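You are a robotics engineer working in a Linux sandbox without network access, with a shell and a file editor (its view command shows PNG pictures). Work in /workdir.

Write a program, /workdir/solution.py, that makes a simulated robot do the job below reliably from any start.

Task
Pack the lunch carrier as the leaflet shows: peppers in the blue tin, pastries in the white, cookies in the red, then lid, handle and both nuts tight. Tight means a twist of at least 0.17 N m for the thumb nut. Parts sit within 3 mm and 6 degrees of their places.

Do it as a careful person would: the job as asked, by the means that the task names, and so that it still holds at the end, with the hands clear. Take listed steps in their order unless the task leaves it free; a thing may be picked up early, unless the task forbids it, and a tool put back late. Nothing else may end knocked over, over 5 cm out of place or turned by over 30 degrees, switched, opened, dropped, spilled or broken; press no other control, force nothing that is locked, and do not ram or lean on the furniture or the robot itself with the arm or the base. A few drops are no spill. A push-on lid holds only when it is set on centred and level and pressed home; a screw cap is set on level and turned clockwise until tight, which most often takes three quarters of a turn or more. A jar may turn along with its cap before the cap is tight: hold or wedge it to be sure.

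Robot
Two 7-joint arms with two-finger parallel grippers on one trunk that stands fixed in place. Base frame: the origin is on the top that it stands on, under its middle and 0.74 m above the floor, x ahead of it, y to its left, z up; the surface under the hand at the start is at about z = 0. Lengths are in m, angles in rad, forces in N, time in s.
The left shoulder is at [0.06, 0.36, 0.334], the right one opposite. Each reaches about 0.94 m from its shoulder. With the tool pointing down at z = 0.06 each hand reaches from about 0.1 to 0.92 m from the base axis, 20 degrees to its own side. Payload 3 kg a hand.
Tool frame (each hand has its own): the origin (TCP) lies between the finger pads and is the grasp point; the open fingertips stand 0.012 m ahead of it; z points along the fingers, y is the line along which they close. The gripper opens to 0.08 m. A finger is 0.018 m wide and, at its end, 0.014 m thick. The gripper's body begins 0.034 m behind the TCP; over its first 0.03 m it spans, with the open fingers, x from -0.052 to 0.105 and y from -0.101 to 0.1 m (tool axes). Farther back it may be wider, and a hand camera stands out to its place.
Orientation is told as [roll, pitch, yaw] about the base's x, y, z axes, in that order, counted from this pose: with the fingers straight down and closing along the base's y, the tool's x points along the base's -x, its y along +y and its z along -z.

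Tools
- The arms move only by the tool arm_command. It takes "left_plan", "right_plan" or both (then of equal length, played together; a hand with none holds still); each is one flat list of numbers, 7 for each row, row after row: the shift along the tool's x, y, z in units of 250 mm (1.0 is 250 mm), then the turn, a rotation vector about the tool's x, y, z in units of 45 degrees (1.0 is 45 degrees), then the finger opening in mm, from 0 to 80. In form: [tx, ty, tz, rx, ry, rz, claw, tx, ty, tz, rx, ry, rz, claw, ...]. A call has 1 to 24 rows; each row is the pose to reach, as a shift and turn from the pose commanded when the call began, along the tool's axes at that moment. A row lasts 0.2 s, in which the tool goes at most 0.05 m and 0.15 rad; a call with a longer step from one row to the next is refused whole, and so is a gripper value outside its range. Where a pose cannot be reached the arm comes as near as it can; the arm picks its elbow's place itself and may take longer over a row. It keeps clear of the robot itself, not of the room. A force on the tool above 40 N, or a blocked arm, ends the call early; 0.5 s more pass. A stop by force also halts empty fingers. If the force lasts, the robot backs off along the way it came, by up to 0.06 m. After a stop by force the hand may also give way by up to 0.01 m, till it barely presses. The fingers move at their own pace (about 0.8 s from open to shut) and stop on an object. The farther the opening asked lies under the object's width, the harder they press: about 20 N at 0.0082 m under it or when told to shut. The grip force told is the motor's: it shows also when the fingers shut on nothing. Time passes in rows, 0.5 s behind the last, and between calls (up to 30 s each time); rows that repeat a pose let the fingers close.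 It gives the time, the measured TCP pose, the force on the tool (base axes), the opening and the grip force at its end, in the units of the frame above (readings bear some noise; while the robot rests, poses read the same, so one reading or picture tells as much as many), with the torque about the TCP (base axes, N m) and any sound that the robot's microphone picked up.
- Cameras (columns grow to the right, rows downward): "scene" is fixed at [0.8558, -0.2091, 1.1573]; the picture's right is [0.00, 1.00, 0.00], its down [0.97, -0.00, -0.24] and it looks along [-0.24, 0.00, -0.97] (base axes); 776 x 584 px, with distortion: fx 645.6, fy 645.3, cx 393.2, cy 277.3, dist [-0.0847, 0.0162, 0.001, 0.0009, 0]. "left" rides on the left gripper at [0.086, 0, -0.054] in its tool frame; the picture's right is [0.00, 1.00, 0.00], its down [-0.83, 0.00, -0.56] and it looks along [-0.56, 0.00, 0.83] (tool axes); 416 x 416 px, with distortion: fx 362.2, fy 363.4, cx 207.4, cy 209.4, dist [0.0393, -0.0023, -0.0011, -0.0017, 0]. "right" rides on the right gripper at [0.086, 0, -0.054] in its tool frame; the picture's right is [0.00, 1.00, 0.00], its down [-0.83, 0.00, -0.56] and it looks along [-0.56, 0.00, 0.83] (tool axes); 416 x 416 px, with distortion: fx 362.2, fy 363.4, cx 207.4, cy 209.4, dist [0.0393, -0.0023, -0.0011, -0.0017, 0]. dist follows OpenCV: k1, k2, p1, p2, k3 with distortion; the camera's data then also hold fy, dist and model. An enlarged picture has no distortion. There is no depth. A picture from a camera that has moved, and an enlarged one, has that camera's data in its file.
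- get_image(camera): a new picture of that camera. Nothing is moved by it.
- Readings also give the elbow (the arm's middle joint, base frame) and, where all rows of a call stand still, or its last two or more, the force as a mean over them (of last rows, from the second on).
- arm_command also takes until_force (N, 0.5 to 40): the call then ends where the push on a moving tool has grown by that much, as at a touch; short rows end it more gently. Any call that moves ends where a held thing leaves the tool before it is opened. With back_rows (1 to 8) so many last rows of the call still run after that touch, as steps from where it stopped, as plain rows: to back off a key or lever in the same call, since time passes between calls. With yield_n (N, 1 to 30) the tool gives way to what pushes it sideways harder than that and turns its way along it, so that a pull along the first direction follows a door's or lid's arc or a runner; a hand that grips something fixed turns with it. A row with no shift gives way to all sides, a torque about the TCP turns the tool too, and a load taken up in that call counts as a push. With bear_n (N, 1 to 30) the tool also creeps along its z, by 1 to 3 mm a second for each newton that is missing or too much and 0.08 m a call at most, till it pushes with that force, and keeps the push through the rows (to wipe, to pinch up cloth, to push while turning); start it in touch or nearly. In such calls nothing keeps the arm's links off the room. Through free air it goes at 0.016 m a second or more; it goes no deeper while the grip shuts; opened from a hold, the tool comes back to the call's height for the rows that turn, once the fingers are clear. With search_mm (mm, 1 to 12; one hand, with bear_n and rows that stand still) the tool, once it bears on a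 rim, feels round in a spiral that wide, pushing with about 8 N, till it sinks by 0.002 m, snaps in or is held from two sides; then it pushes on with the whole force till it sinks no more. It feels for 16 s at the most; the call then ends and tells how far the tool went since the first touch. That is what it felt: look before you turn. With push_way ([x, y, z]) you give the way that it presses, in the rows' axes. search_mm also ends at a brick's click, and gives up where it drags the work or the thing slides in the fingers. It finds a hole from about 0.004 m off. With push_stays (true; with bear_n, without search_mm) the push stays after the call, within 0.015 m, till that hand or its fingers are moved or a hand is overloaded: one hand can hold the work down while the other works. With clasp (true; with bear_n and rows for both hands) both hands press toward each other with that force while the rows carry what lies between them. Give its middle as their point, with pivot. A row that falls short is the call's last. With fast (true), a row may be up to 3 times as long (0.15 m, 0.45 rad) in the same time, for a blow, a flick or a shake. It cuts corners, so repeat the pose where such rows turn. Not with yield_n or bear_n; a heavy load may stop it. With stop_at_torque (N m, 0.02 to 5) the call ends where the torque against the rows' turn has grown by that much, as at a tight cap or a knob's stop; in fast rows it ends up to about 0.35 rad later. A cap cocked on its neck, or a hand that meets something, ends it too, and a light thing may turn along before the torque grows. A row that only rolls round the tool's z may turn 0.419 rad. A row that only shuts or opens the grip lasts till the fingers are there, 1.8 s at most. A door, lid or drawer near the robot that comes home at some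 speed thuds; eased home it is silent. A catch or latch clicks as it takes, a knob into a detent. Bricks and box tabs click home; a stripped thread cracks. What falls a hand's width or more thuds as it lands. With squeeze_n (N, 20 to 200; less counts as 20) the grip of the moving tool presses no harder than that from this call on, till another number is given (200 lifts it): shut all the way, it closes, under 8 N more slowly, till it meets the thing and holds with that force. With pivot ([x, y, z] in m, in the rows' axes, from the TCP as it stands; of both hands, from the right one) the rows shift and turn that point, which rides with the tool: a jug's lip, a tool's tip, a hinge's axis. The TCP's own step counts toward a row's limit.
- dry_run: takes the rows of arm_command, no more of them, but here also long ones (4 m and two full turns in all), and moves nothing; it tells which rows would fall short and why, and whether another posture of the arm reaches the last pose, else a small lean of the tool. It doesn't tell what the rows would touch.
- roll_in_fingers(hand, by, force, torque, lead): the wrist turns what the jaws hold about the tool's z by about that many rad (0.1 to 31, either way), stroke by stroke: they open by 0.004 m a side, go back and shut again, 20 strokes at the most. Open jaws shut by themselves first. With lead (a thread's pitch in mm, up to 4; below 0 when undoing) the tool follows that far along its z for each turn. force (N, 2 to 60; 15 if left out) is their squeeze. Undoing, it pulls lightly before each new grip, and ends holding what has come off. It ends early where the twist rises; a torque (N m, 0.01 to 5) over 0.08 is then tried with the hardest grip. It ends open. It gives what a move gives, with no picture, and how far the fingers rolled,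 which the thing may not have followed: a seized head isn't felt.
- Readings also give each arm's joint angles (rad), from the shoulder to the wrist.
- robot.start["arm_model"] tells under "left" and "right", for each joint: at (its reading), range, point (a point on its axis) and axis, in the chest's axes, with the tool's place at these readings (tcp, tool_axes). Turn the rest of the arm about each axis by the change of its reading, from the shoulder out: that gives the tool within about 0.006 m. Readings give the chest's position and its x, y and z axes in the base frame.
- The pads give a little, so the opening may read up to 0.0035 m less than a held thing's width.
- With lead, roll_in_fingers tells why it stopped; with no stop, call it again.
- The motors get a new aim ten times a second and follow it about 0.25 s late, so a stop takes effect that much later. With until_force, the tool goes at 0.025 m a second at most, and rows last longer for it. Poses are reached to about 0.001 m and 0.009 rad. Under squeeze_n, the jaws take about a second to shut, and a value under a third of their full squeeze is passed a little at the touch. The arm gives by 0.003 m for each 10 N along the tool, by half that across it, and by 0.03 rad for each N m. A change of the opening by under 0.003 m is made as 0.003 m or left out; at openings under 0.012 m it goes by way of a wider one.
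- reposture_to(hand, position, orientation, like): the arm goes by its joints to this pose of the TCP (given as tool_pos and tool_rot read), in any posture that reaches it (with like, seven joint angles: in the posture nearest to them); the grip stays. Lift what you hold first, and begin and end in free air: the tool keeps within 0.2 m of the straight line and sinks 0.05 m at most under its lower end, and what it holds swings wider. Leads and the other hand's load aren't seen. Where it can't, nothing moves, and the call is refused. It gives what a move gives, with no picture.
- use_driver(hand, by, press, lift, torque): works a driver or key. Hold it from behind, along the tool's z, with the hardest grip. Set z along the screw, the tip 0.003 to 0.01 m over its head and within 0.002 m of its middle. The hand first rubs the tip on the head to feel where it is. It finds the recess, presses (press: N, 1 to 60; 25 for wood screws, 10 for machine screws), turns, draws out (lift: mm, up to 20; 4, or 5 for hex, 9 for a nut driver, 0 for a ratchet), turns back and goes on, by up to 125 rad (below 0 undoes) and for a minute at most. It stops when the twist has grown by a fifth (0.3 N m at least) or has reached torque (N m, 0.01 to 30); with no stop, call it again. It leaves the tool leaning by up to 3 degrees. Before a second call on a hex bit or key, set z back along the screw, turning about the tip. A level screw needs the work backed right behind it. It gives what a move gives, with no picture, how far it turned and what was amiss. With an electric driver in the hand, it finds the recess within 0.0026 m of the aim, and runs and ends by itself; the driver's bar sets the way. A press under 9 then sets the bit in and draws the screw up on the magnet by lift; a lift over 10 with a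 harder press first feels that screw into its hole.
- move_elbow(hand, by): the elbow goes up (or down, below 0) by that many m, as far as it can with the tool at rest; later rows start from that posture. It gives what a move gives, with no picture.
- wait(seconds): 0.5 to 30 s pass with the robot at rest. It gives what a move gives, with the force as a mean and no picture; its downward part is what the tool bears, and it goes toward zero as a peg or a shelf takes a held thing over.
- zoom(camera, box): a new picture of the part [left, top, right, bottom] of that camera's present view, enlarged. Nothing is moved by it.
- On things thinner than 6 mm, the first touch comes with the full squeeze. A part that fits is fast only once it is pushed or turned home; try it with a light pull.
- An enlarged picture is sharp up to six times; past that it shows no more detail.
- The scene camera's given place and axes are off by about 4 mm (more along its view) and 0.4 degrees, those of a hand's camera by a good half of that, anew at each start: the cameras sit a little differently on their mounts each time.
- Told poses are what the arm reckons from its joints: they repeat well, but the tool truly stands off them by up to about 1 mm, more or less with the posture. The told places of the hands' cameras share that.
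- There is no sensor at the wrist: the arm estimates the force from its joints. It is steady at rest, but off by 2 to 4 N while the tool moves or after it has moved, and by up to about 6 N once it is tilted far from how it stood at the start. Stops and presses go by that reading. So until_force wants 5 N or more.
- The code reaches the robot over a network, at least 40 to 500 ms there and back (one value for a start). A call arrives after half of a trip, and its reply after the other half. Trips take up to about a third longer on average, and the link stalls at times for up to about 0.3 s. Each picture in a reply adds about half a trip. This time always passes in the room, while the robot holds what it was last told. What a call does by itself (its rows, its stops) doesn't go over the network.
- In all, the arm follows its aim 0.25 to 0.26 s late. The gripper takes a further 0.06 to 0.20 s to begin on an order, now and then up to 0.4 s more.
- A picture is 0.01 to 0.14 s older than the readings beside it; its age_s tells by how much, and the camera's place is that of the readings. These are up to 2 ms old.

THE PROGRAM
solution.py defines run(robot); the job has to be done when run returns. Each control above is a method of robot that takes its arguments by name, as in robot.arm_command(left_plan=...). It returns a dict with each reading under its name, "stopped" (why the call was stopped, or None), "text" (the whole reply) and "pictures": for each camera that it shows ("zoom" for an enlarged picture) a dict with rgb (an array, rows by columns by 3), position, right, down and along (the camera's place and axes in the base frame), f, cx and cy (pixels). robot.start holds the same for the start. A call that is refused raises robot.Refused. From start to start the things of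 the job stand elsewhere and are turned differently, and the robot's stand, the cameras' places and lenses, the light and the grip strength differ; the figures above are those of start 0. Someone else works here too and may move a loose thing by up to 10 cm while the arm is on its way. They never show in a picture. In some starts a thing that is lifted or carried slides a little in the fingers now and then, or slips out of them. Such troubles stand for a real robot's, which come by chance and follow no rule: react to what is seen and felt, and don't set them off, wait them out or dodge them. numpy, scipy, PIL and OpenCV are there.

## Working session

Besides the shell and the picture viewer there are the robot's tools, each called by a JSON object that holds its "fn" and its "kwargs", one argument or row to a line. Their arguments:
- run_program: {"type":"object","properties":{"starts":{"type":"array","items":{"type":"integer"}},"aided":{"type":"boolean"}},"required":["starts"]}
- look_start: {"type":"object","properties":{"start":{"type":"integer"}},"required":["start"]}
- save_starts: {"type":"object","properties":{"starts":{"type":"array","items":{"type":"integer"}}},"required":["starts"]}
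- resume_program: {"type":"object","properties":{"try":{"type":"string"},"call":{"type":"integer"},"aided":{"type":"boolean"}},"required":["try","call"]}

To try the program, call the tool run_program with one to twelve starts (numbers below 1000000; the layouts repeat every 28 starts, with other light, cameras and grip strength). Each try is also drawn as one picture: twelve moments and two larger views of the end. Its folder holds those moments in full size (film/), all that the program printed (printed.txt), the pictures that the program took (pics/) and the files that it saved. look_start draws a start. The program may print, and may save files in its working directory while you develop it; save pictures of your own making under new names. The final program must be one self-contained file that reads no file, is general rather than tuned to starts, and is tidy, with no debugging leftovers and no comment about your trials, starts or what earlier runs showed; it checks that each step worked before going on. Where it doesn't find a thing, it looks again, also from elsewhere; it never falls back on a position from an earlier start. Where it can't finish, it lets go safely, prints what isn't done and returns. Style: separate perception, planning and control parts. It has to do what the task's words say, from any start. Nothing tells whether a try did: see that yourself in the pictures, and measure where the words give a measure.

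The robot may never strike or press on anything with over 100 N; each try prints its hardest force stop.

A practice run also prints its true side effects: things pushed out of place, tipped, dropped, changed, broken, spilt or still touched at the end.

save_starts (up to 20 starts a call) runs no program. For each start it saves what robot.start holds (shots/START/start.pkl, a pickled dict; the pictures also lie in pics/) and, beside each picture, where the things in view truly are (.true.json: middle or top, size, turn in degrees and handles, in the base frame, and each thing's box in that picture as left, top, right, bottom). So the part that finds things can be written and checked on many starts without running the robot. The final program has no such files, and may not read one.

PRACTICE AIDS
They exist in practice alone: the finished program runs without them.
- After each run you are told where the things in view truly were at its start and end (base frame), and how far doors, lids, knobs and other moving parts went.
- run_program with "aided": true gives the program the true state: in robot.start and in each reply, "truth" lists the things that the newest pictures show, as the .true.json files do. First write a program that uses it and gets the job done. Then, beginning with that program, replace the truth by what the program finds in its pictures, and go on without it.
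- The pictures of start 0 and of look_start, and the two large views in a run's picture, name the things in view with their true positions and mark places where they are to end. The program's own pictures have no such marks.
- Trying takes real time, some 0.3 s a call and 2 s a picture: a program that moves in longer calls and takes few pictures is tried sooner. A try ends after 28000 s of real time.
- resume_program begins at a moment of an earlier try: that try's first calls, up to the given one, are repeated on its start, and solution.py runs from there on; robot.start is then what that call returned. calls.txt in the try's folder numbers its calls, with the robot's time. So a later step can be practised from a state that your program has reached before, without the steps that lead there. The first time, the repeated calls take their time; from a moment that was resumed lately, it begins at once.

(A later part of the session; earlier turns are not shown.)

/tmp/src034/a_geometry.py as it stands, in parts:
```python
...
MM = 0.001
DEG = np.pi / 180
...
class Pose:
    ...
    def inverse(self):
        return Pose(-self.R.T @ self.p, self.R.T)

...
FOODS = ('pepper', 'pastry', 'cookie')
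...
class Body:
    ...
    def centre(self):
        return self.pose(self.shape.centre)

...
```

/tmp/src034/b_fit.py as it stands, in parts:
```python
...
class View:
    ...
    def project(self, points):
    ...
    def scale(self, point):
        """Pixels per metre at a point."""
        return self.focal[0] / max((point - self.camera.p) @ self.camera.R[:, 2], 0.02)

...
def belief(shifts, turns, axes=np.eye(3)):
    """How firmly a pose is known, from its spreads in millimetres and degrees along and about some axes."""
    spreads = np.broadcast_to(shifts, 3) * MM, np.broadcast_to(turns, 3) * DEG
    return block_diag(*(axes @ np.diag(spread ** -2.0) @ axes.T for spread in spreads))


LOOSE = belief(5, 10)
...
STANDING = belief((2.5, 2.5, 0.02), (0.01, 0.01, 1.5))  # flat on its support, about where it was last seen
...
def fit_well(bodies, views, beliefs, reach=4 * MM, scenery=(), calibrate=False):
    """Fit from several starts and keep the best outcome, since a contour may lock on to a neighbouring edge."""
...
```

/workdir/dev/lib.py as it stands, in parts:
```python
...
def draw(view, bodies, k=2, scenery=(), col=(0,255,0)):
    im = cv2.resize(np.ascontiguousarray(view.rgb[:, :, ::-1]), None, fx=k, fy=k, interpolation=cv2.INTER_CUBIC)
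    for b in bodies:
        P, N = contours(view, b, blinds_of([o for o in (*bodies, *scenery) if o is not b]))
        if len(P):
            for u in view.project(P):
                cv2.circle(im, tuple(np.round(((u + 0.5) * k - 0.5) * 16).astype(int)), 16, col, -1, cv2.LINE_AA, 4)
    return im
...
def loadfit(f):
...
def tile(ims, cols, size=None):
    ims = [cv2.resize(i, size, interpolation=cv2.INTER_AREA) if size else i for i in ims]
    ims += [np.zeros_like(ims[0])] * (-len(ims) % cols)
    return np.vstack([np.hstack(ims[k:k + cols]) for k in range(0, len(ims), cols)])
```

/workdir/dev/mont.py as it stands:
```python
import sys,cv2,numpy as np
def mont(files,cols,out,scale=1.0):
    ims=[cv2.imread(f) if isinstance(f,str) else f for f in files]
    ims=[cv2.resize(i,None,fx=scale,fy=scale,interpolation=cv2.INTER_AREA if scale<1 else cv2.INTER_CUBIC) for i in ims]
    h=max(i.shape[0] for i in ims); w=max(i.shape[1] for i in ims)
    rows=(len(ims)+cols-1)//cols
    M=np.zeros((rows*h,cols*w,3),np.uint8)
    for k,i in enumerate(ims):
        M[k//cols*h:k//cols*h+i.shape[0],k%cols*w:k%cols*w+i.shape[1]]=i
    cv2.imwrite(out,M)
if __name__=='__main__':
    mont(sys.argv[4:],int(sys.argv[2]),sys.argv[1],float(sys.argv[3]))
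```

```bash
cd /workdir; cat src/b_fit.py; cat src/d_plan.py
```

```text
# ======================================================================================================
# Perception: pictures, and the fitting of known shapes to their edges
# ======================================================================================================

class View:
    """One picture with its camera. `blinds` are placed solids that may hide what is looked for."""

    def __init__(self, picture, mount=None, blinds=()):
        self.rgb = np.asarray(picture['rgb'])
        axes = np.c_[picture['right'], picture['down'], picture['along']]
        self.told = Pose(picture['position'], Rotation.from_matrix(axes).as_matrix())
        self.mount = mount or Pose()
        self.focal = np.array([picture['f'], picture.get('fy', picture['f'])], float)
        self.middle = np.array([picture['cx'], picture['cy']], float)
        self.lens = np.array(picture.get('dist', np.zeros(5)), float)
        self.size = np.array(self.rgb.shape[1::-1])
        self.blinds = list(blinds)
        self.slip = np.zeros(3)
        red, green, blue = cv2.split(cv2.GaussianBlur(self.rgb.astype(np.float32), (0, 0), 0.8))
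        self.tones = cv2.merge([(red + green + blue) / 3, 1.6 * (red - green), 1.6 * ((red + green) / 2 - blue)])

    @property
    def camera(self):
        return (self.told @ self.mount).shifted(self.slip)

    def project(self, points):
        local = self.camera.inverse()(np.atleast_2d(points))
        x, y = np.clip(local[:, :2] / np.maximum(local[:, 2:], 1e-3), -2, 2).T
        k1, k2, p1, p2, _ = self.lens
        r2 = x * x + y * y
        grow = 1 + k1 * r2 + k2 * r2 * r2
        bent = np.c_[x * grow + 2 * p1 * x * y + p2 * (r2 + 2 * x * x),
                     y * grow + p1 * (r2 + 2 * y * y) + 2 * p2 * x * y]
        return bent * self.focal + self.middle

    def rays(self, pixels):
        matrix = np.array([[self.focal[0], 0, self.middle[0]], [0, self.focal[1], self.middle[1]], [0, 0, 1]])
        flat = cv2.undistortPoints(np.array(pixels, float).reshape(-1, 1, 2), matrix, self.lens)[:, 0]
        return unit(np.c_[flat, np.ones(len(flat))] @ self.camera.R.T)

    def on_plane(self, pixels, z):
        rays, eye = self.rays(pixels), self.camera.p
        return eye + rays * (z - eye[2]) / np.minimum(rays[:, 2:], -1e-3)

    def scale(self, point):
        """Pixels per metre at a point."""
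        return self.focal[0] / max((point - self.camera.p) @ self.camera.R[:, 2], 0.02)

    @cached_property
    def free_area(self):
        """A mask of the picture without its border and its blinds."""
        mask = np.pad(np.ones(self.size[::-1] - 6, np.uint8), 3)
        for solid, pose, _ in self.blinds:
            if self.camera.inverse()(pose(solid.points))[:, 2].min() > 0.01:
                hull = cv2.convexHull(self.project(pose(solid.points)).astype(np.int32))
                cv2.fillConvexPoly(mask, hull, 0)
        return cv2.erode(mask, np.ones((9, 9)))

    def inside(self, pixels, border=3):
        return ((pixels > border) & (pixels < self.size - 1 - border)).all(1)

    def sees(self, points, blinds=()):
        """Which points lie in the picture and are not hidden."""
        points = np.atleast_2d(points)
        return self.inside(self.project(points)) & unhidden(points, self.camera.p, [*self.blinds, *blinds])


def unhidden(points, eye, blinds):
    seen = np.ones(len(points), bool)
    for solid, pose, margin in blinds:
        back = pose.inverse()
        seen &= ~solid.hides(back(points), back(eye), margin)
    return seen


def sample(image, pixels):
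    pixels = np.asarray(pixels, np.float32)
    return cv2.remap(image, pixels[..., 0], pixels[..., 1], cv2.INTER_LINEAR, borderMode=cv2.BORDER_REPLICATE)


def blinds_of(bodies, margin=0.7 * MM):
    return [(solid, body.pose, margin) for body in bodies for solid in body.shape.solids]


def outline(view, points):
    """Evenly spaced points on the outline of a convex piece, with the outline's direction."""
    pixels = view.project(points)
    order = cv2.convexHull(pixels.astype(np.float32), returnPoints=False)[:, 0]
    order = np.append(order, order[0])
    run = np.r_[0, np.cumsum(np.linalg.norm(np.diff(pixels[order], axis=0), axis=1))]
    count = int(np.clip(run[-1] / 4, 12, 110))
    stations = (np.arange(count) + 0.5) * run[-1] / count
    leg = np.clip(np.searchsorted(run, stations) - 1, 0, len(order) - 2)
    share = ((stations - run[leg]) / np.maximum(run[leg + 1] - run[leg], 1e-9))[:, None]
    start, end = points[order[leg]], points[order[leg + 1]]
    return start + share * (end - start), unit(end - start)


def contours(view, body, blinds=(), whole=False):
    """The visible contour points of a body and their normals in the picture; with `whole`, all that face the camera."""
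    solids = body.shape.solids
    curves = [outline(view, body.pose(solid.points)) for solid in solids if solid.drawn]
    curves += [(body.pose(points), tangents @ body.pose.R.T) for points, tangents in body.shape.edges]
    points, tangents = (np.vstack(part) for part in zip(*curves))
    lifted, own = points + unit(view.camera.p - points) * 2.5 * MM, blinds_of([body], -0.35 * MM)
    seen = unhidden(lifted, view.camera.p, own) if whole else view.sees(lifted, [*own, *blinds])
    points, tangents = points[seen], tangents[seen]
    run = unit(view.project(points + tangents * 1e-4) - view.project(points))
    return points, np.c_[run[:, 1], -run[:, 0]]


def edge_peaks(view, pixels, normals, reach):
    """Along each normal, the offsets and strengths (0 to 1) of the clearest edges within reach."""
    step = max(1.0, reach / 16)
    offsets = np.arange(-reach - 2 * step, reach + 2.01 * step, step)
    along = np.c_[-normals[:, 1], normals[:, 0]][:, None]
    spots = pixels[:, None] + offsets[None, :, None] * normals[:, None]
    profile = sum(sample(view.tones, spots + side * 1.5 * along) for side in (-1, 0, 1)) / 3
    slope = np.linalg.norm(profile[:, 2:] - profile[:, :-2], axis=2) / (profile[:, 1:-1, 0] + 50)
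    before, here, after = slope[:, :-2], slope[:, 1:-1], slope[:, 2:]
    strength = np.where((here >= before) & (here > after), here ** 2 / (here ** 2 + 0.11 ** 2), 0)
    fine = 0.5 * (before - after) / np.minimum(before - 2 * here + after, -1e-9)
    best = np.argsort(-strength * np.exp(-0.5 * (offsets[2:-2] / reach) ** 2), axis=1)[:, :4]
    rows = np.arange(len(pixels))[:, None]
    return offsets[2:-2][best] + step * np.clip(fine[rows, best], -1, 1), strength[rows, best]


def belief(shifts, turns, axes=np.eye(3)):
    """How firmly a pose is known, from its spreads in millimetres and degrees along and about some axes."""
    spreads = np.broadcast_to(shifts, 3) * MM, np.broadcast_to(turns, 3) * DEG
    return block_diag(*(axes @ np.diag(spread ** -2.0) @ axes.T for spread in spreads))


LOOSE = belief(5, 10)
RESTING = belief((20, 20, 0.02), (0.01, 0.01, 20))  # flat on its support, anywhere
STANDING = belief((2.5, 2.5, 0.02), (0.01, 0.01, 1.5))  # flat on its support, about where it was last seen
MOUNTED, FIXED = belief(2, 0.3), belief(1e-4, 1e-5)
PRESENT, CERTAIN = 0.38, 0.5  # the least quality of a fit that counts: for an expected pose, and for any pose
EDGE_NOISE = 2.0  # pixels; neighbouring samples share their errors, so this is set high


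def fit(bodies, views, beliefs, reach=4 * MM, scenery=(), calibrate=False, nudge=()):
    """Move the bodies until their contours lie on the pictures' edges. Returns the merit of the outcome.

    `beliefs` tells for each body how firmly its present pose is known. Each view may slip off its told place a little;
    with `calibrate`, the mount of the camera that took them is fitted too. `nudge` offsets the start of the search.
    Each body's quality is set to the share of its contour that found an edge.
    """
    starts = [Pose(body.centre, body.pose.R) for body in bodies]
    first_view, first_mount = 6 * len(bodies), 6 * len(bodies) + 3 * len(views)
    slip = (0.4 if calibrate else 1.2) * MM
    prior = block_diag(*beliefs, np.eye(3 * len(views)) / slip ** 2, MOUNTED if calibrate else FIXED)

    def offsets():
        moves = [np.r_[body.centre - start.p, turn_vector(body.pose.R @ start.R.T)] for body, start in zip(bodies, starts)]
        mount = np.r_[views[0].mount.p, turn_vector(views[0].mount.R)] * calibrate
        return np.concatenate(moves + [view.slip for view in views] + [mount])

    def move(change):
        for b, body in enumerate(bodies):
            rotation = turn(change[6 * b + 3:6 * b + 6]) @ body.pose.R
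            body.pose = Pose(body.centre + change[6 * b:6 * b + 3] - rotation @ body.shape.centre, rotation)
        for v, view in enumerate(views):
            view.slip = view.slip + change[first_view + 3 * v:first_view + 3 * v + 3]
            if calibrate:
                view.mount = view.mount @ Pose(change[first_mount:first_mount + 3], turn(change[first_mount + 3:]))

    move(np.r_[nudge, np.zeros(len(prior) - len(nudge))] - offsets() * (np.arange(len(prior)) >= first_view))
    for narrowing in (1.0, 0.5, 0.25, 0.1):
        marks = []
        for (b, body), (v, view) in itertools.product(enumerate(bodies), enumerate(views)):
            others = blinds_of([other for other in (*bodies, *scenery) if other is not body])
            points, normals = contours(view, body, others)
            if len(points) > 5:
                span = max(3.0, reach * narrowing * view.scale(body.centre))
                pixels = view.project(points)
                peaks, strengths = edge_peaks(view, pixels, normals, span)
                targets = (pixels * normals).sum(1)[:, None] + peaks
                marks.append((b, v, body.pose.inverse()(points), normals, targets, strengths, span))
        for tightening in (0.6, 0.45, 0.33):
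            normal_matrix, pull, support = prior.copy(), -prior @ offsets(), np.zeros((len(bodies), 2))
            for b, v, local, normals, targets, strengths, span in marks:
                body, view = bodies[b], views[v]
                points, camera = body.pose(local), view.camera
                misses = targets - (view.project(points) * normals).sum(1)[:, None]
                likely = strengths * np.exp(-0.5 * (misses / (span * tightening)) ** 2)
                miss = (likely * misses).sum(1) / (likely.sum(1) + 1e-9)
                weight = likely.sum(1) / (likely.sum(1) + 0.25) / max(EDGE_NOISE, span * tightening) ** 2
                seen = camera.inverse()(points)
                slope = np.c_[normals, -(normals * seen[:, :2]).sum(1) / seen[:, 2]] * view.focal[0] / seen[:, 2:]
                world = slope @ camera.R.T
                jacobian = np.c_[world, np.cross(points - body.centre, world), -world, -slope, -np.cross(seen, slope)]
                if body.shape.round:
                    jacobian[:, 3:6] -= np.outer(jacobian[:, 3:6] @ body.pose.R[:, 2], body.pose.R[:, 2])
                slots = np.r_[6 * b + np.arange(6), first_view + 3 * v + np.arange(3), first_mount + np.arange(6)]
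                normal_matrix[np.ix_(slots, slots)] += jacobian.T @ (jacobian * weight[:, None])
                pull[slots] += jacobian.T @ (weight * miss)
                tolerance = max(1.2, 0.4 * MM * view.scale(body.centre))
                support[b] += (strengths * np.exp(-0.5 * (misses / tolerance) ** 2)).max(1).sum(), len(points)
            move(np.linalg.solve(normal_matrix, pull))
    for body, (found, sought) in zip(bodies, support):
        body.quality = found / max(sought, 25)
    return sum(body.quality for body in bodies) - 0.003 * offsets() @ prior @ offsets()


def fit_well(bodies, views, beliefs, reach=4 * MM, scenery=(), calibrate=False):
    """Fit from several starts and keep the best outcome, since a contour may lock on to a neighbouring edge."""
    poses, nudges = [body.pose for body in bodies], [()]
    for b, (body, firmness) in enumerate(zip(bodies, beliefs)):
        for block, step in ((np.s_[:3], 4 * MM), (np.s_[3:], 5 * DEG))[:1 if body.shape.round else 2]:
            values, axes = np.linalg.eigh(firmness[block, block])
            nudges += [np.r_[np.zeros(6 * b + (block.start or 0)), side * step * axis]
                       for value, axis in zip(values, axes.T) if value ** -0.5 > 0.39 * step for side in SIDES]

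    def merit(nudge):
        for body, pose in zip(bodies, poses):
            body.pose = pose
        return fit(bodies, views, beliefs, reach, scenery, calibrate, nudge)

    merit(max(nudges, key=merit))

# ======================================================================================================
# Planning: routes and viewpoints
# ======================================================================================================

ROW_SHIFT, ROW_TURN, ROW_ROLL = 0.045, 0.135, 0.4  # the most that a row may do
HEADROOM = 15 * MM
SECOND_CHOICE = 8.0  # the charge, comparable to seconds, for using the arm that is less well placed
HIDDEN = 12.0  # that for a viewpoint with something in its line of sight


def attitude(heading, lean=0.0):
    """Tool axes for a hand whose camera faces along the heading; a positive lean swings the camera up."""
    return turn(Z, heading) @ turn(Y, lean) @ DOWN


def heading_of(tool):
    return Pose(R=tool.R @ DOWN).yaw


def eye_pose(target, distance, heading, slant):
    """The tool pose from which the camera looks at the target, by `slant` off the vertical."""
    axes = attitude(heading, CAMERA_TILT - slant)
    return Pose(target - distance * axes @ CAMERA.R[:, 2] - axes @ CAMERA_AT, axes)


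def duration(start, goal):
    """About how many seconds an arm takes from one posture to another."""
    return 0.2 * max(np.linalg.norm(goal.tool.p - start.tool.p) / ROW_SHIFT, abs(goal.joints[6] - start.joints[6]) / ROW_TURN)


def straight(start, *goals, pace=1.0):
    """Rows along straight lines through the goals."""
    route = []
    for goal in goals:
        distance, angle = start.gap(goal)
        count = int(max(distance / ROW_SHIFT, angle / ROW_TURN) / pace) + 1
        route += [start.toward(goal, (k + 1) / count) for k in range(count)]
        start = goal
    return route


def sweep(start, goal, swing, count):
    """Poses from the start to the goal, with the heading swung by the given angle on the way."""
    unswung = goal.turned(turn(Z, -swing))
    return [start.toward(unswung, share).turned(turn(Z, swing * share)) for share in np.linspace(0, 1, count + 1)]


def transit(arm, goal, terrain):
    """Rows that take an arm from its last aim to the goal: over the terrain and no higher, and within easy reach."""
    start, swing = arm.aim, arm.swing(goal)
    distance, angle = start.gap(goal.turned(turn(Z, -swing)))
    poses = sweep(start, goal, swing, int(max(distance / 0.02, (angle + abs(swing)) / 0.12)) + 1)
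    poses[1:-1] = [arm.posture(pose).eased for pose in poses[1:-1]]
    needed = np.array([pose.p[2] + max(0, HEADROOM - terrain.gap(arm.hull(pose))) for pose in poses])
    needed = np.maximum(needed, np.maximum(np.r_[needed[1:], 0], np.r_[0, needed[:-1]]) - 5 * MM)
< truncated lines 277-297 >
...eading + offset) * DEG, slant * DEG)) for offset in offsets]
        cost = SECOND_CHOICE * arms.index(arm)
        for posture in postures:
            sight = np.linspace(target, posture.tool(CAMERA_AT), 20)[6:]
            cost += posture.strain + terrain.cost(arm.hull(posture.tool)) + HIDDEN * (terrain.gap(sight) < -20 * MM)
        for series in (postures, postures[::-1]):
            way = sum(map(duration, [arm.posture(arm.tool)] + series, series))
            options.append((cost + way, arm, [posture.tool for posture in series]))
    return min(options, key=lambda option: option[0])[1:]


# ======================================================================================================
# Planning: the places on the carrier, and grips
# ======================================================================================================

SEATS = {'blue tin': 4.3, 'white tin': 54.2, 'red tin': 92.2, 'lid': 122.0, 'handle': 148.0, 'nut': 151.8}
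THREAD_START, PITCH = 158.0, 1.0
QUADRANTS = [(22.7, 22.7), (-22.7, -22.7), (-22.7, 22.7), (22.7, -22.7)]
FILLINGS = {  # each tin's food, and the places in it
    'blue tin': ('pepper', QUADRANTS),
    'white tin': ('pastry', [(27.7, 0), (-27.7, 0)]),
    'red tin': ('cookie', QUADRANTS),
}
HEADINGS = np.arange(0, 360, 15) * DEG
FOOD_YAWS = np.array([0, -10, 10, -20, 20, -30, 30]) * DEG
NUT_YAWS = np.array([0, 180, -25, 25, 155, 205]) * DEG
STROKE = 110 * DEG  # how far the fingers can turn a nut beside the handle


@dataclass(eq=False)
class Place:
    """Where a part belongs, in millimetres over the frame or over the topmost tin, and its possible yaws there."""
    kind: str
    spot: tuple
    yaws: tuple
    on_tin: bool = False

    def base(self, table):
        return table.top if self.on_tin else table.frame

    def poses(self, table):
        return [self.base(table).pose @ Pose(np.array(self.spot) * MM, turn(Z, yaw)) for yaw in self.yaws]

    def height(self, table):
        return self.poses(table)[0].p[2]

    def entry(self, table):
        """The height of the part's base at which it meets the rods, or the lid its tin."""
        if self.kind == 'lid':
            return self.height(table) + TIN_FOOT * MM
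        return (ROD_TOP - TIN_HEIGHT.get(self.kind, LUG_BOTTOM) + LUG_BOTTOM) * MM

    def taken(self, table):
        return any(body.kind == self.kind and self.error(table, body)[0] < 15 * MM for body in table.carrier)

    def nearest(self, table, pose):
        return min(self.poses(table), key=lambda target: target.gap(pose)[1])

    def error(self, table, body):
        """How far a body is from this place, and by what angle."""
        target = self.nearest(table, body.pose)
        angle = body.pose.tilt if body.shape.round else target.gap(body.pose)[1]
        return np.linalg.norm(target(body.shape.centre) - body.centre), angle


def leaflet_order():
    """All places, in the order in which the leaflet fills them, and grouped by the kind of part.

    A food's x points to the middle of its tin. A nut's place is where it stops on its rod before it is turned.
    """
    both_ways, groups = (0, np.pi), []
    for tin, (food, spots) in FILLINGS.items():
        groups.append([Place(tin, (0, 0, SEATS[tin]), both_ways)])
        groups.append([Place(food, (x, y, TIN_FLOOR), bearing((-x, -y)) + FOOD_YAWS, on_tin=True) for x, y in spots])
    groups.append([Place('lid', (0, 0, SEATS['lid'] - SEATS['red tin']), HEADINGS, on_tin=True)])
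    groups.append([Place('handle', (0, 0, SEATS['handle']), both_ways)])
    return groups + [[Place('nut', (side * ROD_X, 0, THREAD_START), NUT_YAWS) for side in SIDES]]


@dataclass
class Hold:
    """How a part is held, in millimetres and degrees."""
    width: float
    claw: float  # the opening to ask for; food is soft or brittle, and is barely squeezed
    height: float  # of the TCP over the part's base
    inset: float = 0.0  # of the TCP toward the tin's middle, so that the fingertips clear its wall
    lean: float = 0.0  # of the hand toward the tin's middle, so that it clears the rods


HOLDS = {
    'pepper': Hold(39, 35, 33, 6.2, 13), 'pastry': Hold(50, 47, 21, 7, 6), 'cookie': Hold(40, 36, 16.5, 6, 6),
    'nut': Hold(24.6, 0, 15.5), 'lid': Hold(25.4, 0, 28.5), 'handle': Hold(15.5, 0, 36.2),
    **{name: Hold(8, 0, height - 5) for name, height in TIN_HEIGHT.items()},
}
FOOD_DROP = 24 * MM  # the most that food may fall into its place, where the fingers can't follow it down


@dataclass
class Grip:
    """The tool's pose in a part's frame, the part's width there, and how much less this grip is liked."""
    pose: Pose
    width: float
    cost: float = 0.0
    play: float = 13 * MM

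    @property
    def wide(self):
        """The opening on the way to the part."""
        return min(self.width + self.play, 80 * MM)

    @property
    def slack(self):
        """The opening that just lets go of the part."""
        return self.width + 2.7 * MM


def usual_grips(kind):
    """The grips by which a part is put into the carrier; for round parts, those at one heading."""
    hold = HOLDS[kind]
    point, width = Z * hold.height * MM, hold.width * MM
    if kind in TIN_HEIGHT:
        wall = (TIN_INSIDE + TIN_OUTSIDE) / 2 * MM * Y
        return [Grip(Pose(point + side * wall + Z * abs(lean) / 16 * MM, attitude(heading, lean * DEG)), width, abs(lean) / 3)
                for lean in (0, -16, 16, -30, 30) for side in SIDES for heading in (0, np.pi)]
    if kind == 'handle':
        return [Grip(Pose(point, turn(X, roll * DEG) @ attitude(heading)), width, abs(roll) / 8)
                for roll in (0, -12, 12, -24, 24) for heading in (0, np.pi)]
    if kind in FOODS:
        point, lean = point + X * hold.inset * MM, hold.lean * DEG
        return [Grip(Pose(point, attitude(heading, sign * lean)), width, flipped + cramped, play * MM)
                for heading, sign, flipped in ((0, 1, 0), (np.pi, -1, 2)) for play, cramped in ((13, 0), (4, 9))]
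    return [Grip(Pose(point, DOWN), width)]


def righting_grips(body, offsets=((0, 0), (3, 3), (6, 7))):
    """Grips that close along the level axis about which a fallen part must turn to stand.

    The offsets move the grip toward the part's top and away from the table.
    """
    height, width = (24, 72) if body.kind == 'handle' else (HOLDS[body.kind].height * 0.73, HOLDS[body.kind].width)
    up = body.pose.R.T @ Z
    away = turn(Z, np.sign(up[1]) * np.pi / 2 if body.kind == 'handle' else bearing(up))
    leans = np.arange(0, body.pose.tilt + 2 * DEG, 4 * DEG)
    return [Grip(Pose(away @ (raised, 0, height + along) * MM, away @ turn(Y, lean) @ turn(Z, flip) @ DOWN),
                 width * MM, raised / 4)
            for lean, flip, (along, raised) in itertools.product(leans, (0, np.pi), offsets)]


def cramped_grips(body):
    """Slanted, shallow and narrow variants of the plain grips, good enough to move a part out of a tight corner."""
    if body.fallen:
        plain = sorted(righting_grips(body, [(2, 3.5)]), key=lambda grip: (body.pose.R @ grip.pose.R)[2, 2])[:2]
    elif body.kind in TIN_HEIGHT:
        plain = [Grip(Pose(R=turn(Z, angle * DEG)) @ grip.pose, grip.width, abs(angle) / 30)
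                 for grip in usual_grips(body.kind)[:4] for angle in (0, -45, 45)]
    else:
        hold = HOLDS[body.kind]
        plain = [Grip(Pose(Z * hold.height * MM, attitude(heading)), hold.width * MM)
                 for heading in (0, np.pi)[:1 if body.shape.round else 2]]
    variants = itertools.product(plain, (0, -16, 16, -32, 32), (0, -4, 4), (0, 3, 5.8), (13, 5))
    return [Grip(grip.pose @ Pose(np.array([aside, 0, -back]) * MM, turn(Y, lean * DEG)), grip.width,
                 grip.cost + abs(lean) / 16 + abs(aside) / 4 + back + (13 - play) / 4, play * MM)
            for grip, lean, aside, back, play in variants]


class Room:
    """Judges how much room the hand has among some bodies when it comes straight down."""
    MARGINS, COSTS, CLEARANCE = (7 * MM, 4 * MM, 2 * MM), (0.0, 1.5, 5.0), 1.2 * MM

    def __init__(self, bodies):
        self.terrains = [Terrain(bodies, margin) for margin in self.MARGINS]
        self.rough = Terrain(bodies, 12 * MM)

    def cost(self, points):
        """Nothing for ample room, more for less, and infinity where the points don't fit."""
        fits = (cost for cost, terrain in zip(self.COSTS, self.terrains) if terrain.gap(points) > self.CLEARANCE)
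        return next(fits, np.inf)

    def effort(self, arm, posture, swings=()):
        """The charge for the arm's links and joints as it comes down to a posture, and swings the hand there."""
        passed = [posture.tool.raised(0.09), *(posture.tool.spun(swing) for swing in swings)]
        return self.rough.cost(posture.skin) + max(posture.strain, *(arm.posture(tool).strain for tool in passed))

    def rise(self, points):
        """How far the points must rise to fit."""
        return max(0.0, self.CLEARANCE - self.terrains[-1].gap(points))


@dataclass
class Transfer:
    """One way to move a part: with which arm and grip, from where, and to where."""
    arm: object
    grip: Grip
    origin: Pose
    target: Pose

    @property
    def pick(self):
        return self.origin @ self.grip.pose

    @property
    def release(self):
        return self.target @ self.grip.pose


def transfers(arms, body, grips, targets, others, tried=(), drop=0.0, swings=()):
    """The ways to bring a body to a target, or to at most `drop` over it, that leave room for the hand. Best first.

    At the target, the hand must be able to turn by the swings, and should not hide the part from the other hand's camera.
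    Ways like those that have been tried are liked less.
    """
    room, own = Room(others), Room([body])
    origins = [body.pose.spun(angle) for angle in HEADINGS] if body.shape.round and not body.fallen else [body.pose]

    def worn(arm, tool):
        return 4.0 * sum(way.arm is arm and all(np.less(tool.gap(pose), (15 * MM, 25 * DEG)))
                         for way in tried for pose in (way.pick, way.release))

    def picks(arm, grip):
        now = arm.posture(arm.tool)
        for origin in origins:
            tool = origin @ grip.pose
            hand = tool(hand_skin(grip.wide))
            cost = SECOND_CHOICE * arms.index(arm) + grip.cost + room.cost(hand) + own.cost(hand)
            if cost < np.inf:
                posture = arm.posture(tool)
                yield cost + worn(arm, tool) + room.effort(arm, posture) + duration(now, posture), origin, posture

    def releases(arm, grip):
        for number, target in enumerate(targets):
            tool = target @ grip.pose
            hand = tool(hand_skin(grip.slack if drop else grip.wide))
            rise = room.rise(hand)
            if rise <= drop:
                posture = arm.posture(tool.raised(rise))
                cost = room.cost(hand + Z * (rise + 1e-4)) + rise / (4 * MM) + (0.4 * number if drop else 0)
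                hiding = max(0.0, arm.sign * (target.p - tool.p)[1] - 20 * MM) / (4 * MM)
                yield cost + hiding + worn(arm, tool) + room.effort(arm, posture, swings), target, posture

    def possible(options):
        return [option for option in options if option[0] < np.inf]

    starts = [(arm, grip, possible(picks(arm, grip))) for arm in arms for grip in grips]
    starts = sorted((start for start in starts if start[2]), key=lambda start: min(option[0] for option in start[2]))
    whole = ((arm, grip, firsts, possible(releases(arm, grip))) for arm, grip, firsts in starts)
    ways = [(first + second + duration(start, end), Transfer(arm, grip, origin, target))
            for arm, grip, firsts, seconds in itertools.islice((entry for entry in whole if entry[3]), 24)
            for (first, origin, start), (second, target, end) in itertools.product(firsts, seconds)]
    return [way for _, way in sorted(ways, key=lambda entry: entry[0])]


def handiest(arms, body, poses, others):
    """Of some poses in which a fallen part might be laid down, those from which it can best be stood up."""
    room = Room(others)
    grips = [grip for grip in righting_grips(body)
             if (poses[0] @ grip.pose)(hand_skin(grip.wide))[:, 2].min() > (MAT_TOP + 2) * MM]
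    grips = sorted(grips, key=lambda grip: grip.pose.R[2, 2])[:10]

    def cost(arm, pose, grip):
        tool = pose @ grip.pose
        hand = grip.cost + room.cost(tool(hand_skin(grip.wide)))
        return hand + room.effort(arm, arm.posture(tool)) if hand < np.inf else hand

    costs = np.array([min(cost(arm, pose, grip) for arm in arms for grip in grips) for pose in poses])
    return [pose for pose, cost in zip(poses, costs) if cost < costs.min() + 3]


def release_pose(arm, target, carrier):
    """The tool pose at which to let go of food: as deep as the opened fingers fit, if need be a little off the wall."""
    terrain, options = Terrain(carrier, 1.5 * MM), []
    for inward in (0, 0.6 * MM, 1.2 * MM):
        tool = arm.bringing(target @ Pose(X * inward))
        rise = max(0, -terrain.gap(tool(hand_skin(arm.transfer.grip.slack)))) + Room.CLEARANCE
        options.append((rise + 4 * inward, tool.raised(rise)))
    return min(options, key=lambda option: option[0])[1]


def free_poses(table, body):
    """Poses in which a part may be put down on a mat, upright or fallen as it is now, with nothing near it.

    The spots are preferred that are roomy, far from tall things, and near the part.
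    """
    radius = body.shape.radius + 5 * MM
    spots = np.vstack([mat.pose(corners(*(np.linspace(-reach, reach, 7) for reach in
                                          (mat.shape.solids[0].points.max(0)[:2] - radius) / MM), (MAT_TOP,)))
                       for mat in table.mats])
    skins = np.vstack([other.skin[::5] for other in table.bodies(but=body) if other not in table.mats])
    room, off_tall, off_body = (np.linalg.norm(spots[:, None, :2] - points[:, :2], axis=2).min(1)
                                for points in (skins, skins[skins[:, 2] > 0.1], body.centre[None]))
    merit = np.minimum(room, radius + 60 * MM) + 0.3 * np.minimum(off_tall, 0.18) - 0.12 * np.abs(off_body - 0.1)
    spots = [spots[k] for k in np.argsort(-merit) if room[k] > radius + 15 * MM][:6]
    return [at_rest(body.at(Pose(spot, turn(Z, yaw) @ body.pose.R)), table.mats).pose
            for spot in spots for yaw in HEADINGS[::2]]


def return_pose(arm, table):
    """Where to put an arm's load down again: where it came from, unless a free spot is much easier for the hand."""
    room, part = Room(table.bodies()), arm.load.at(arm.transfer.origin)

    def cost(target):
        tool = arm.bringing(target)
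        hand = room.cost(tool(hand_skin(arm.transfer.grip.wide)) + Z * 2 * MM)
        return hand + room.effort(arm, arm.posture(tool)) + (0 if target is part.pose else SECOND_CHOICE)

    return min(([] if table.lodges(part) else [part.pose]) + free_poses(table, part), key=cost)
```

```bash
cd /workdir; cat > /tmp/v1.py <<'E'
import sys; sys.path.insert(0,'/workdir/dev')
from lib import *
ims=[]
for f in ('fit037_check','fit038_check','fit041_check'):
    d=loadfit(f'runs/034_start65/{f}.pkl')
    for v in d['views']:
        b=d['after'][0]
        c=v.project(b.centre[None])[0]; s=v.scale(b.centre)*0.045
        k=int(max(1,round(200/s)))
        im=draw(v,[b],k=k,scenery=d['after'][1:])
        x0,y0=((c-s)*k).astype(int); w=int(2*s*k)
        ims.append(cv2.resize(im[max(0,y0):y0+w,max(0,x0):x0+w],(400,400)))
cv2.imwrite('/tmp/v1.png',tile(ims,3))
E
python3 /tmp/v1.py
```

```text
(no output)
```

View /tmp/v1.png

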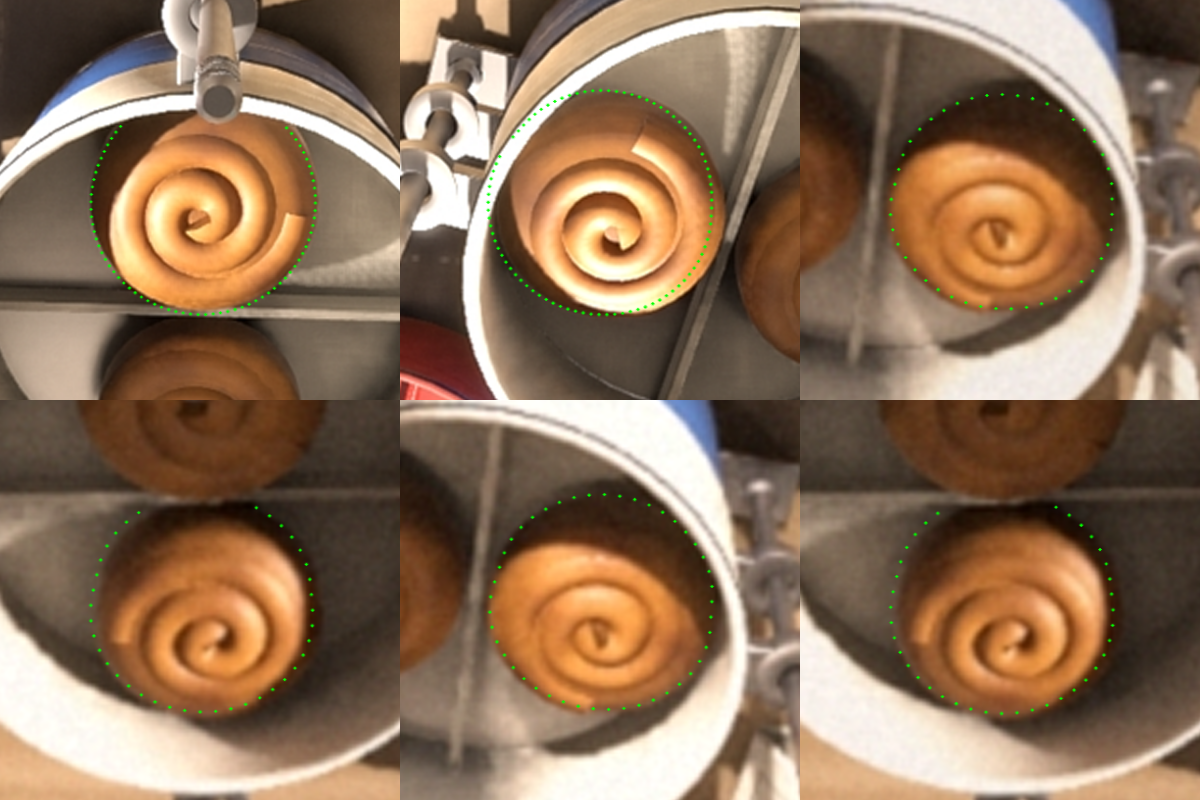

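```bash
cd /workdir; cat > /tmp/fc.py <<'E'
import sys; sys.path.insert(0,'/workdir/dev')
from lib import *
rows=[]
for f in sorted(glob.glob('runs/03[2-4]_*/fit*_check.pkl')):
    d0=pickle.load(open(f,'rb'))
    if d0['bodies'][0][0] not in FOODS: continue
    d=loadfit(f); part,seen=d['bodies']; sc=d['scenery']; V=d['views']
    p0,s0=part.pose,seen.pose
    out=[]
    for bel in (LOOSE, belief((5,5,0.3),(0.01,0.01,1))):
        part.pose,seen.pose=p0,s0
        fit_well([part,seen],V,[bel,STANDING],3.5*MM,sc)
        loc=seen.pose.inverse()(part.centre)-s0.inverse()(p0(part.shape.centre))
        out.append((part.pose.tilt/DEG,part.quality,loc*1000))
    print(f[5:-10],part.kind,'free tilt %.1f q %.2f d %s | flat q %.2f d %s | ratio %.2f'%(out[0][0],out[0][1],np.round(out[0][2],1),out[1][1],np.round(out[1][2],1),out[1][1]/max(out[0][1],1e-3)),flush=True)
E
timeout 560 python3 /tmp/fc.py > /tmp/fc.txt; wc -l /tmp/fc.txt; awk '{ if ($5>3.5 || $NF<0.9) print }' /tmp/fc.txt
```

```text
160 /tmp/fc.txt
033_start17/fit043 cookie free tilt 14.7 q 0.78 d [-3.6  2.7  3.8] | flat q 0.48 d [-3.4  4.   0. ] | ratio 0.61
033_start17/fit044 cookie free tilt 5.7 q 0.33 d [2.8 0.9 1.6] | flat q 0.29 d [3.9 0.9 0. ] | ratio 0.87
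033_start17/fit045 cookie free tilt 9.4 q 0.30 d [-1.4 -1.3  5.6] | flat q 0.30 d [2.4 4.4 0.1] | ratio 0.99
033_start17/fit046 cookie free tilt 16.4 q 0.62 d [ 1.2 -0.8  6.2] | flat q 0.40 d [ 3.8 -0.3  0.1] | ratio 0.66
033_start26/fit019 pepper free tilt 14.6 q 0.28 d [-4.4  4.6  1.3] | flat q 0.19 d [-3.2  5.1  0. ] | ratio 0.68
033_start26/fit020 pepper free tilt 11.5 q 0.37 d [ 2.9 -2.2 -4.4] | flat q 0.30 d [-1.9 -2.5 -0. ] | ratio 0.82
033_start26/fit021 pepper free tilt 5.3 q 0.34 d [ 0.9 -1.6 -9.5] | flat q 0.29 d [-5.1  2.5 -0. ] | ratio 0.86
033_start26/fit022 pepper free tilt 7.8 q 0.30 d [-3.9 -3.6 -0.5] | flat q 0.27 d [-1.  -3.4  0. ] | ratio 0.90
033_start26/fit035 pepper free tilt 13.5 q 0.27 d [-2.2  3.5  0.9] | flat q 0.21 d [ 3.   3.1 -0. ] | ratio 0.78
033_start26/fit036 pepper free tilt 8.7 q 0.36 d [-1.4 -4.6  3.6] | flat q 0.29 d [-2.4 -2.3  0. ] | ratio 0.80
033_start26/fit037 pepper free tilt 5.5 q 0.35 d [ 1.  -1.7 -9.8] | flat q 0.29 d [-5.1  2.  -0. ] | ratio 0.83
033_start26/fit038 pepper free tilt 7.6 q 0.44 d [-0.1  4.4  4.6] | flat q 0.41 d [3.8 1.6 0. ] | ratio 0.93
033_start26/fit048 pepper free tilt 14.9 q 0.27 d [-1.7  3.4 -0.1] | flat q 0.20 d [-1.5  3.   0. ] | ratio 0.74
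033_start26/fit049 pepper free tilt 10.3 q 0.34 d [-0.5  0.5 -0.9] | flat q 0.31 d [-2.  -2.2  0. ] | ratio 0.92
033_start26/fit050 pepper free tilt 7.0 q 0.36 d [  1.6  -1.8 -10.4] | flat q 0.29 d [-4.7  2.6 -0. ] | ratio 0.82
033_start26/fit051 pepper free tilt 8.2 q 0.45 d [0.9 4.8 4.8] | flat q 0.40 d [ 3.6  1.3 -0. ] | ratio 0.90
033_start26/fit061 pepper free tilt 12.8 q 0.31 d [-2.1  3.3  1.6] | flat q 0.28 d [-8.2  1.  -0. ] | ratio 0.91
033_start26/fit062 pepper free tilt 5.5 q 0.34 d [-1.4 -2.9  1.8] | flat q 0.31 d [-2.3 -2.  -0. ] | ratio 0.90
033_start26/fit063 pepper free tilt 7.6 q 0.36 d [  1.8  -1.7 -10. ] | flat q 0.30 d [-4.9  2.5 -0. ] | ratio 0.83
033_start26/fit064 pepper free tilt 7.4 q 0.45 d [-0.2  4.   4.2] | flat q 0.40 d [3.9 1.7 0. ] | ratio 0.90
033_start26/fit074 pepper free tilt 11.9 q 0.29 d [-2.6  3.5  1.8] | flat q 0.21 d [-2.5  3.4  0. ] | ratio 0.73
033_start26/fit075 pepper free tilt 12.8 q 0.36 d [-0.2  1.2 -0.9] | flat q 0.32 d [-1.8 -2.3  0. ] | ratio 0.87
033_start26/fit076 pepper free tilt 7.0 q 0.36 d [  1.4  -2.  -10.4] | flat q 0.30 d [-4.9  2.  -0. ] | ratio 0.84
033_start26/fit077 pepper free tilt 4.2 q 0.43 d [1.1 4.3 4.3] | flat q 0.39 d [3.6 1.5 0. ] | ratio 0.91
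033_start26/fit087 pepper free tilt 11.7 q 0.29 d [-2.4  3.7  2. ] | flat q 0.19 d [0.5 2.6 0. ] | ratio 0.67
033_start26/fit088 pepper free tilt 12.4 q 0.35 d [-0.7  1.  -0.5] | flat q 0.31 d [-2.2 -2.3  0. ] | ratio 0.90
033_start26/fit089 pepper free tilt 6.9 q 0.34 d [  1.6  -1.8 -10.2] | flat q 0.29 d [-5.4  2.2 -0. ] | ratio 0.83
033_start26/fit090 pepper free tilt 5.7 q 0.43 d [1.4 4.5 4.2] | flat q 0.44 d [3.9 1.7 0. ] | ratio 1.02
034_start56/fit045 pastry free tilt 3.8 q 0.79 d [ 0.4 -1.  -1.6] | flat q 0.77 d [ 0.7 -0.8 -0.4] | ratio 0.97
034_start59/fit036 pastry free tilt 4.1 q 0.77 d [-0.1 -0.6 -0.6] | flat q 0.74 d [ 0.  -0.7 -0.1] | ratio 0.97
034_start63/fit046 pastry free tilt 3.9 q 0.81 d [-0.3  0.3 -1.7] | flat q 0.79 d [-0.6  0.1 -0.4] | ratio 0.97
034_start65/fit037 pastry free tilt 8.7 q 0.60 d [-0.3 -0.4 -1.1] | flat q 0.63 d [-0.4 -0.1 -0.2] | ratio 1.05
034_start65/fit038 pastry free tilt 4.4 q 0.59 d [-1.   1.6 -4.4] | flat q 0.52 d [-0.1 -0.9 -0.2] | ratio 0.89
034_start65/fit041 pastry free tilt 6.4 q 0.60 d [-1.   1.9 -4.8] | flat q 0.50 d [ 0.  -1.1 -0.2] | ratio 0.84
034_start65/fit043 pastry free tilt 6.1 q 0.61 d [-1.   1.8 -4.8] | flat q 0.51 d [-0.1 -1.2 -0.2] | ratio 0.85
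034_start65/fit045 pastry free tilt 5.6 q 0.58 d [-1.1  1.7 -4.7] | flat q 0.51 d [-0.  -1.1 -0.2] | ratio 0.87
034_start65/fit047 pastry free tilt 6.9 q 0.60 d [-1.1  2.  -5. ] | flat q 0.51 d [ 0.1 -1.2 -0.2] | ratio 0.84
034_start65/fit049 pastry free tilt 6.6 q 0.60 d [-0.9  1.9 -4.8] | flat q 0.49 d [-0.  -1.3 -0.2] | ratio 0.81
034_start66/fit034 pastry free tilt 3.6 q 0.74 d [ 0.1 -0.5 -0.7] | flat q 0.72 d [ 0.2 -0.6 -0.2] | ratio 0.98
```

```bash
cd /workdir; for s in 56 57 58 59 60 61 63 64 66 67 68; do echo "== $s"; grep -E "leant|MISHAP|FAILED|twist ->| end$" runs/034_start$s/log.txt | cut -c1-170; done
```

```text
== 56
[  33   94.7] MISHAP in pick the blue tin is not in the fingers
[ 570 1184.1] twist -> 0.29 cpu 0.1
[ 586 1211.8] twist -> 0.18 cpu 0.0
[ 593 1226.6] end
== 57
[ 323  692.0] MISHAP in fetch no pastry could be taken up
[ 341  741.5] MISHAP in pick the pastry is not in the fingers
[ 671 1326.1] twist -> 0.30 cpu 0.1
[ 693 1359.8] twist -> 0.32 cpu 0.0
[ 700 1372.1] end
== 58
[ 463  876.6] MISHAP in screw the nut is not between the fingers
[ 552 1053.7] twist -> 0.14 cpu 0.1
[ 558 1064.2] twist -> 0.09 cpu 0.0
[ 564 1075.9] twist -> 0.13 cpu 0.0
[ 570 1087.9] twist -> 0.37 cpu 0.0
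[ 575 1093.3] MISHAP in screw the nut does not sit in its place
[ 598 1133.0] twist -> 0.31 cpu 0.0
[ 616 1160.5] twist -> 0.37 cpu 0.0
[ 624 1175.6] end
== 59
[ 141  264.1] MISHAP in pick the fingers met something on their way down to the white tin
[ 250  442.5] MISHAP in fill the cookie met something on its way into the red tin
[ 275  482.0] MISHAP in fill the cookie met something on its way into the red tin
[ 304  527.7] MISHAP in fill the cookie met something on its way into the red tin
[ 334  575.8] MISHAP in fill the cookie met something on its way into the red tin
[ 366  629.2] MISHAP in fill the cookie met something on its way into the red tin
[ 397  688.9] MISHAP in fill the cookie met something on its way into the red tin
[ 683 1180.8] twist -> 0.25 cpu 0.1
[ 704 1206.6] twist -> 0.37 cpu 0.0
[ 710 1217.7] end
== 60
[ 507 1038.4] twist -> 0.19 cpu 0.0
[ 527 1075.6] twist -> 0.22 cpu 0.0
[ 535 1092.5] end
== 61
[ 541  931.7] twist -> 0.24 cpu 0.0
[ 561  957.2] twist -> 0.33 cpu 0.0
[ 567  968.7] end
== 63
[  35   85.5] MISHAP in pick the blue tin is not in the fingers
[ 414  675.1] MISHAP in stack the nut is not in the fingers
[ 552  958.4] twist -> 0.27 cpu 0.0
[ 577  989.2] twist -> 0.31 cpu 0.1
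[ 583 1000.0] end
== 64
[  35   88.6] MISHAP in stack the blue tin is not in the fingers
[ 256  498.6] MISHAP in fill the pastry is not in the fingers
[ 369  688.1] MISHAP in pick the cookie is not in the fingers
[ 609 1100.5] twist -> 0.17 cpu 0.0
[ 619 1113.4] twist -> 0.21 cpu 0.0
[ 639 1139.6] twist -> 0.19 cpu 0.0
[ 645 1151.5] end
== 66
[ 294  557.5] MISHAP in inspect a hand did not get to its goal
[ 416  769.5]     arm {'right_plan': 9} r [ 639.6 -279.7  364. ] h130.2 F[-0.5 -0.9 -0.1] Tz-0.03 w38.6/0.0  the left upper arm leant on something, up to 8 N
[ 432  790.7]     arm {'left_plan': 6, 'squeeze_n': 22} l [469.4  -9.9 166.9] h-35.4 F[-1.5 -0.8  0.5] Tz-0.07 w22.9/23.1  the left upper arm leant on something, up to 5 
[ 541 1061.4] twist -> 0.20 cpu 0.0
[ 557 1087.1] twist -> 0.19 cpu 0.0
[ 564 1100.4] end
== 67
[ 517 1049.8] twist -> 0.23 cpu 0.0
[ 537 1080.4] twist -> 0.20 cpu 0.0
[ 545 1095.9] end
== 68
[  35   90.6] MISHAP in stack the blue tin is not in the fingers
[ 498  901.2] MISHAP in tighten the nut is not between the fingers
[ 527  940.8] twist -> 0.28 cpu 0.0
[ 547  974.5] twist -> 0.22 cpu 0.0
[ 555  988.4] end
```

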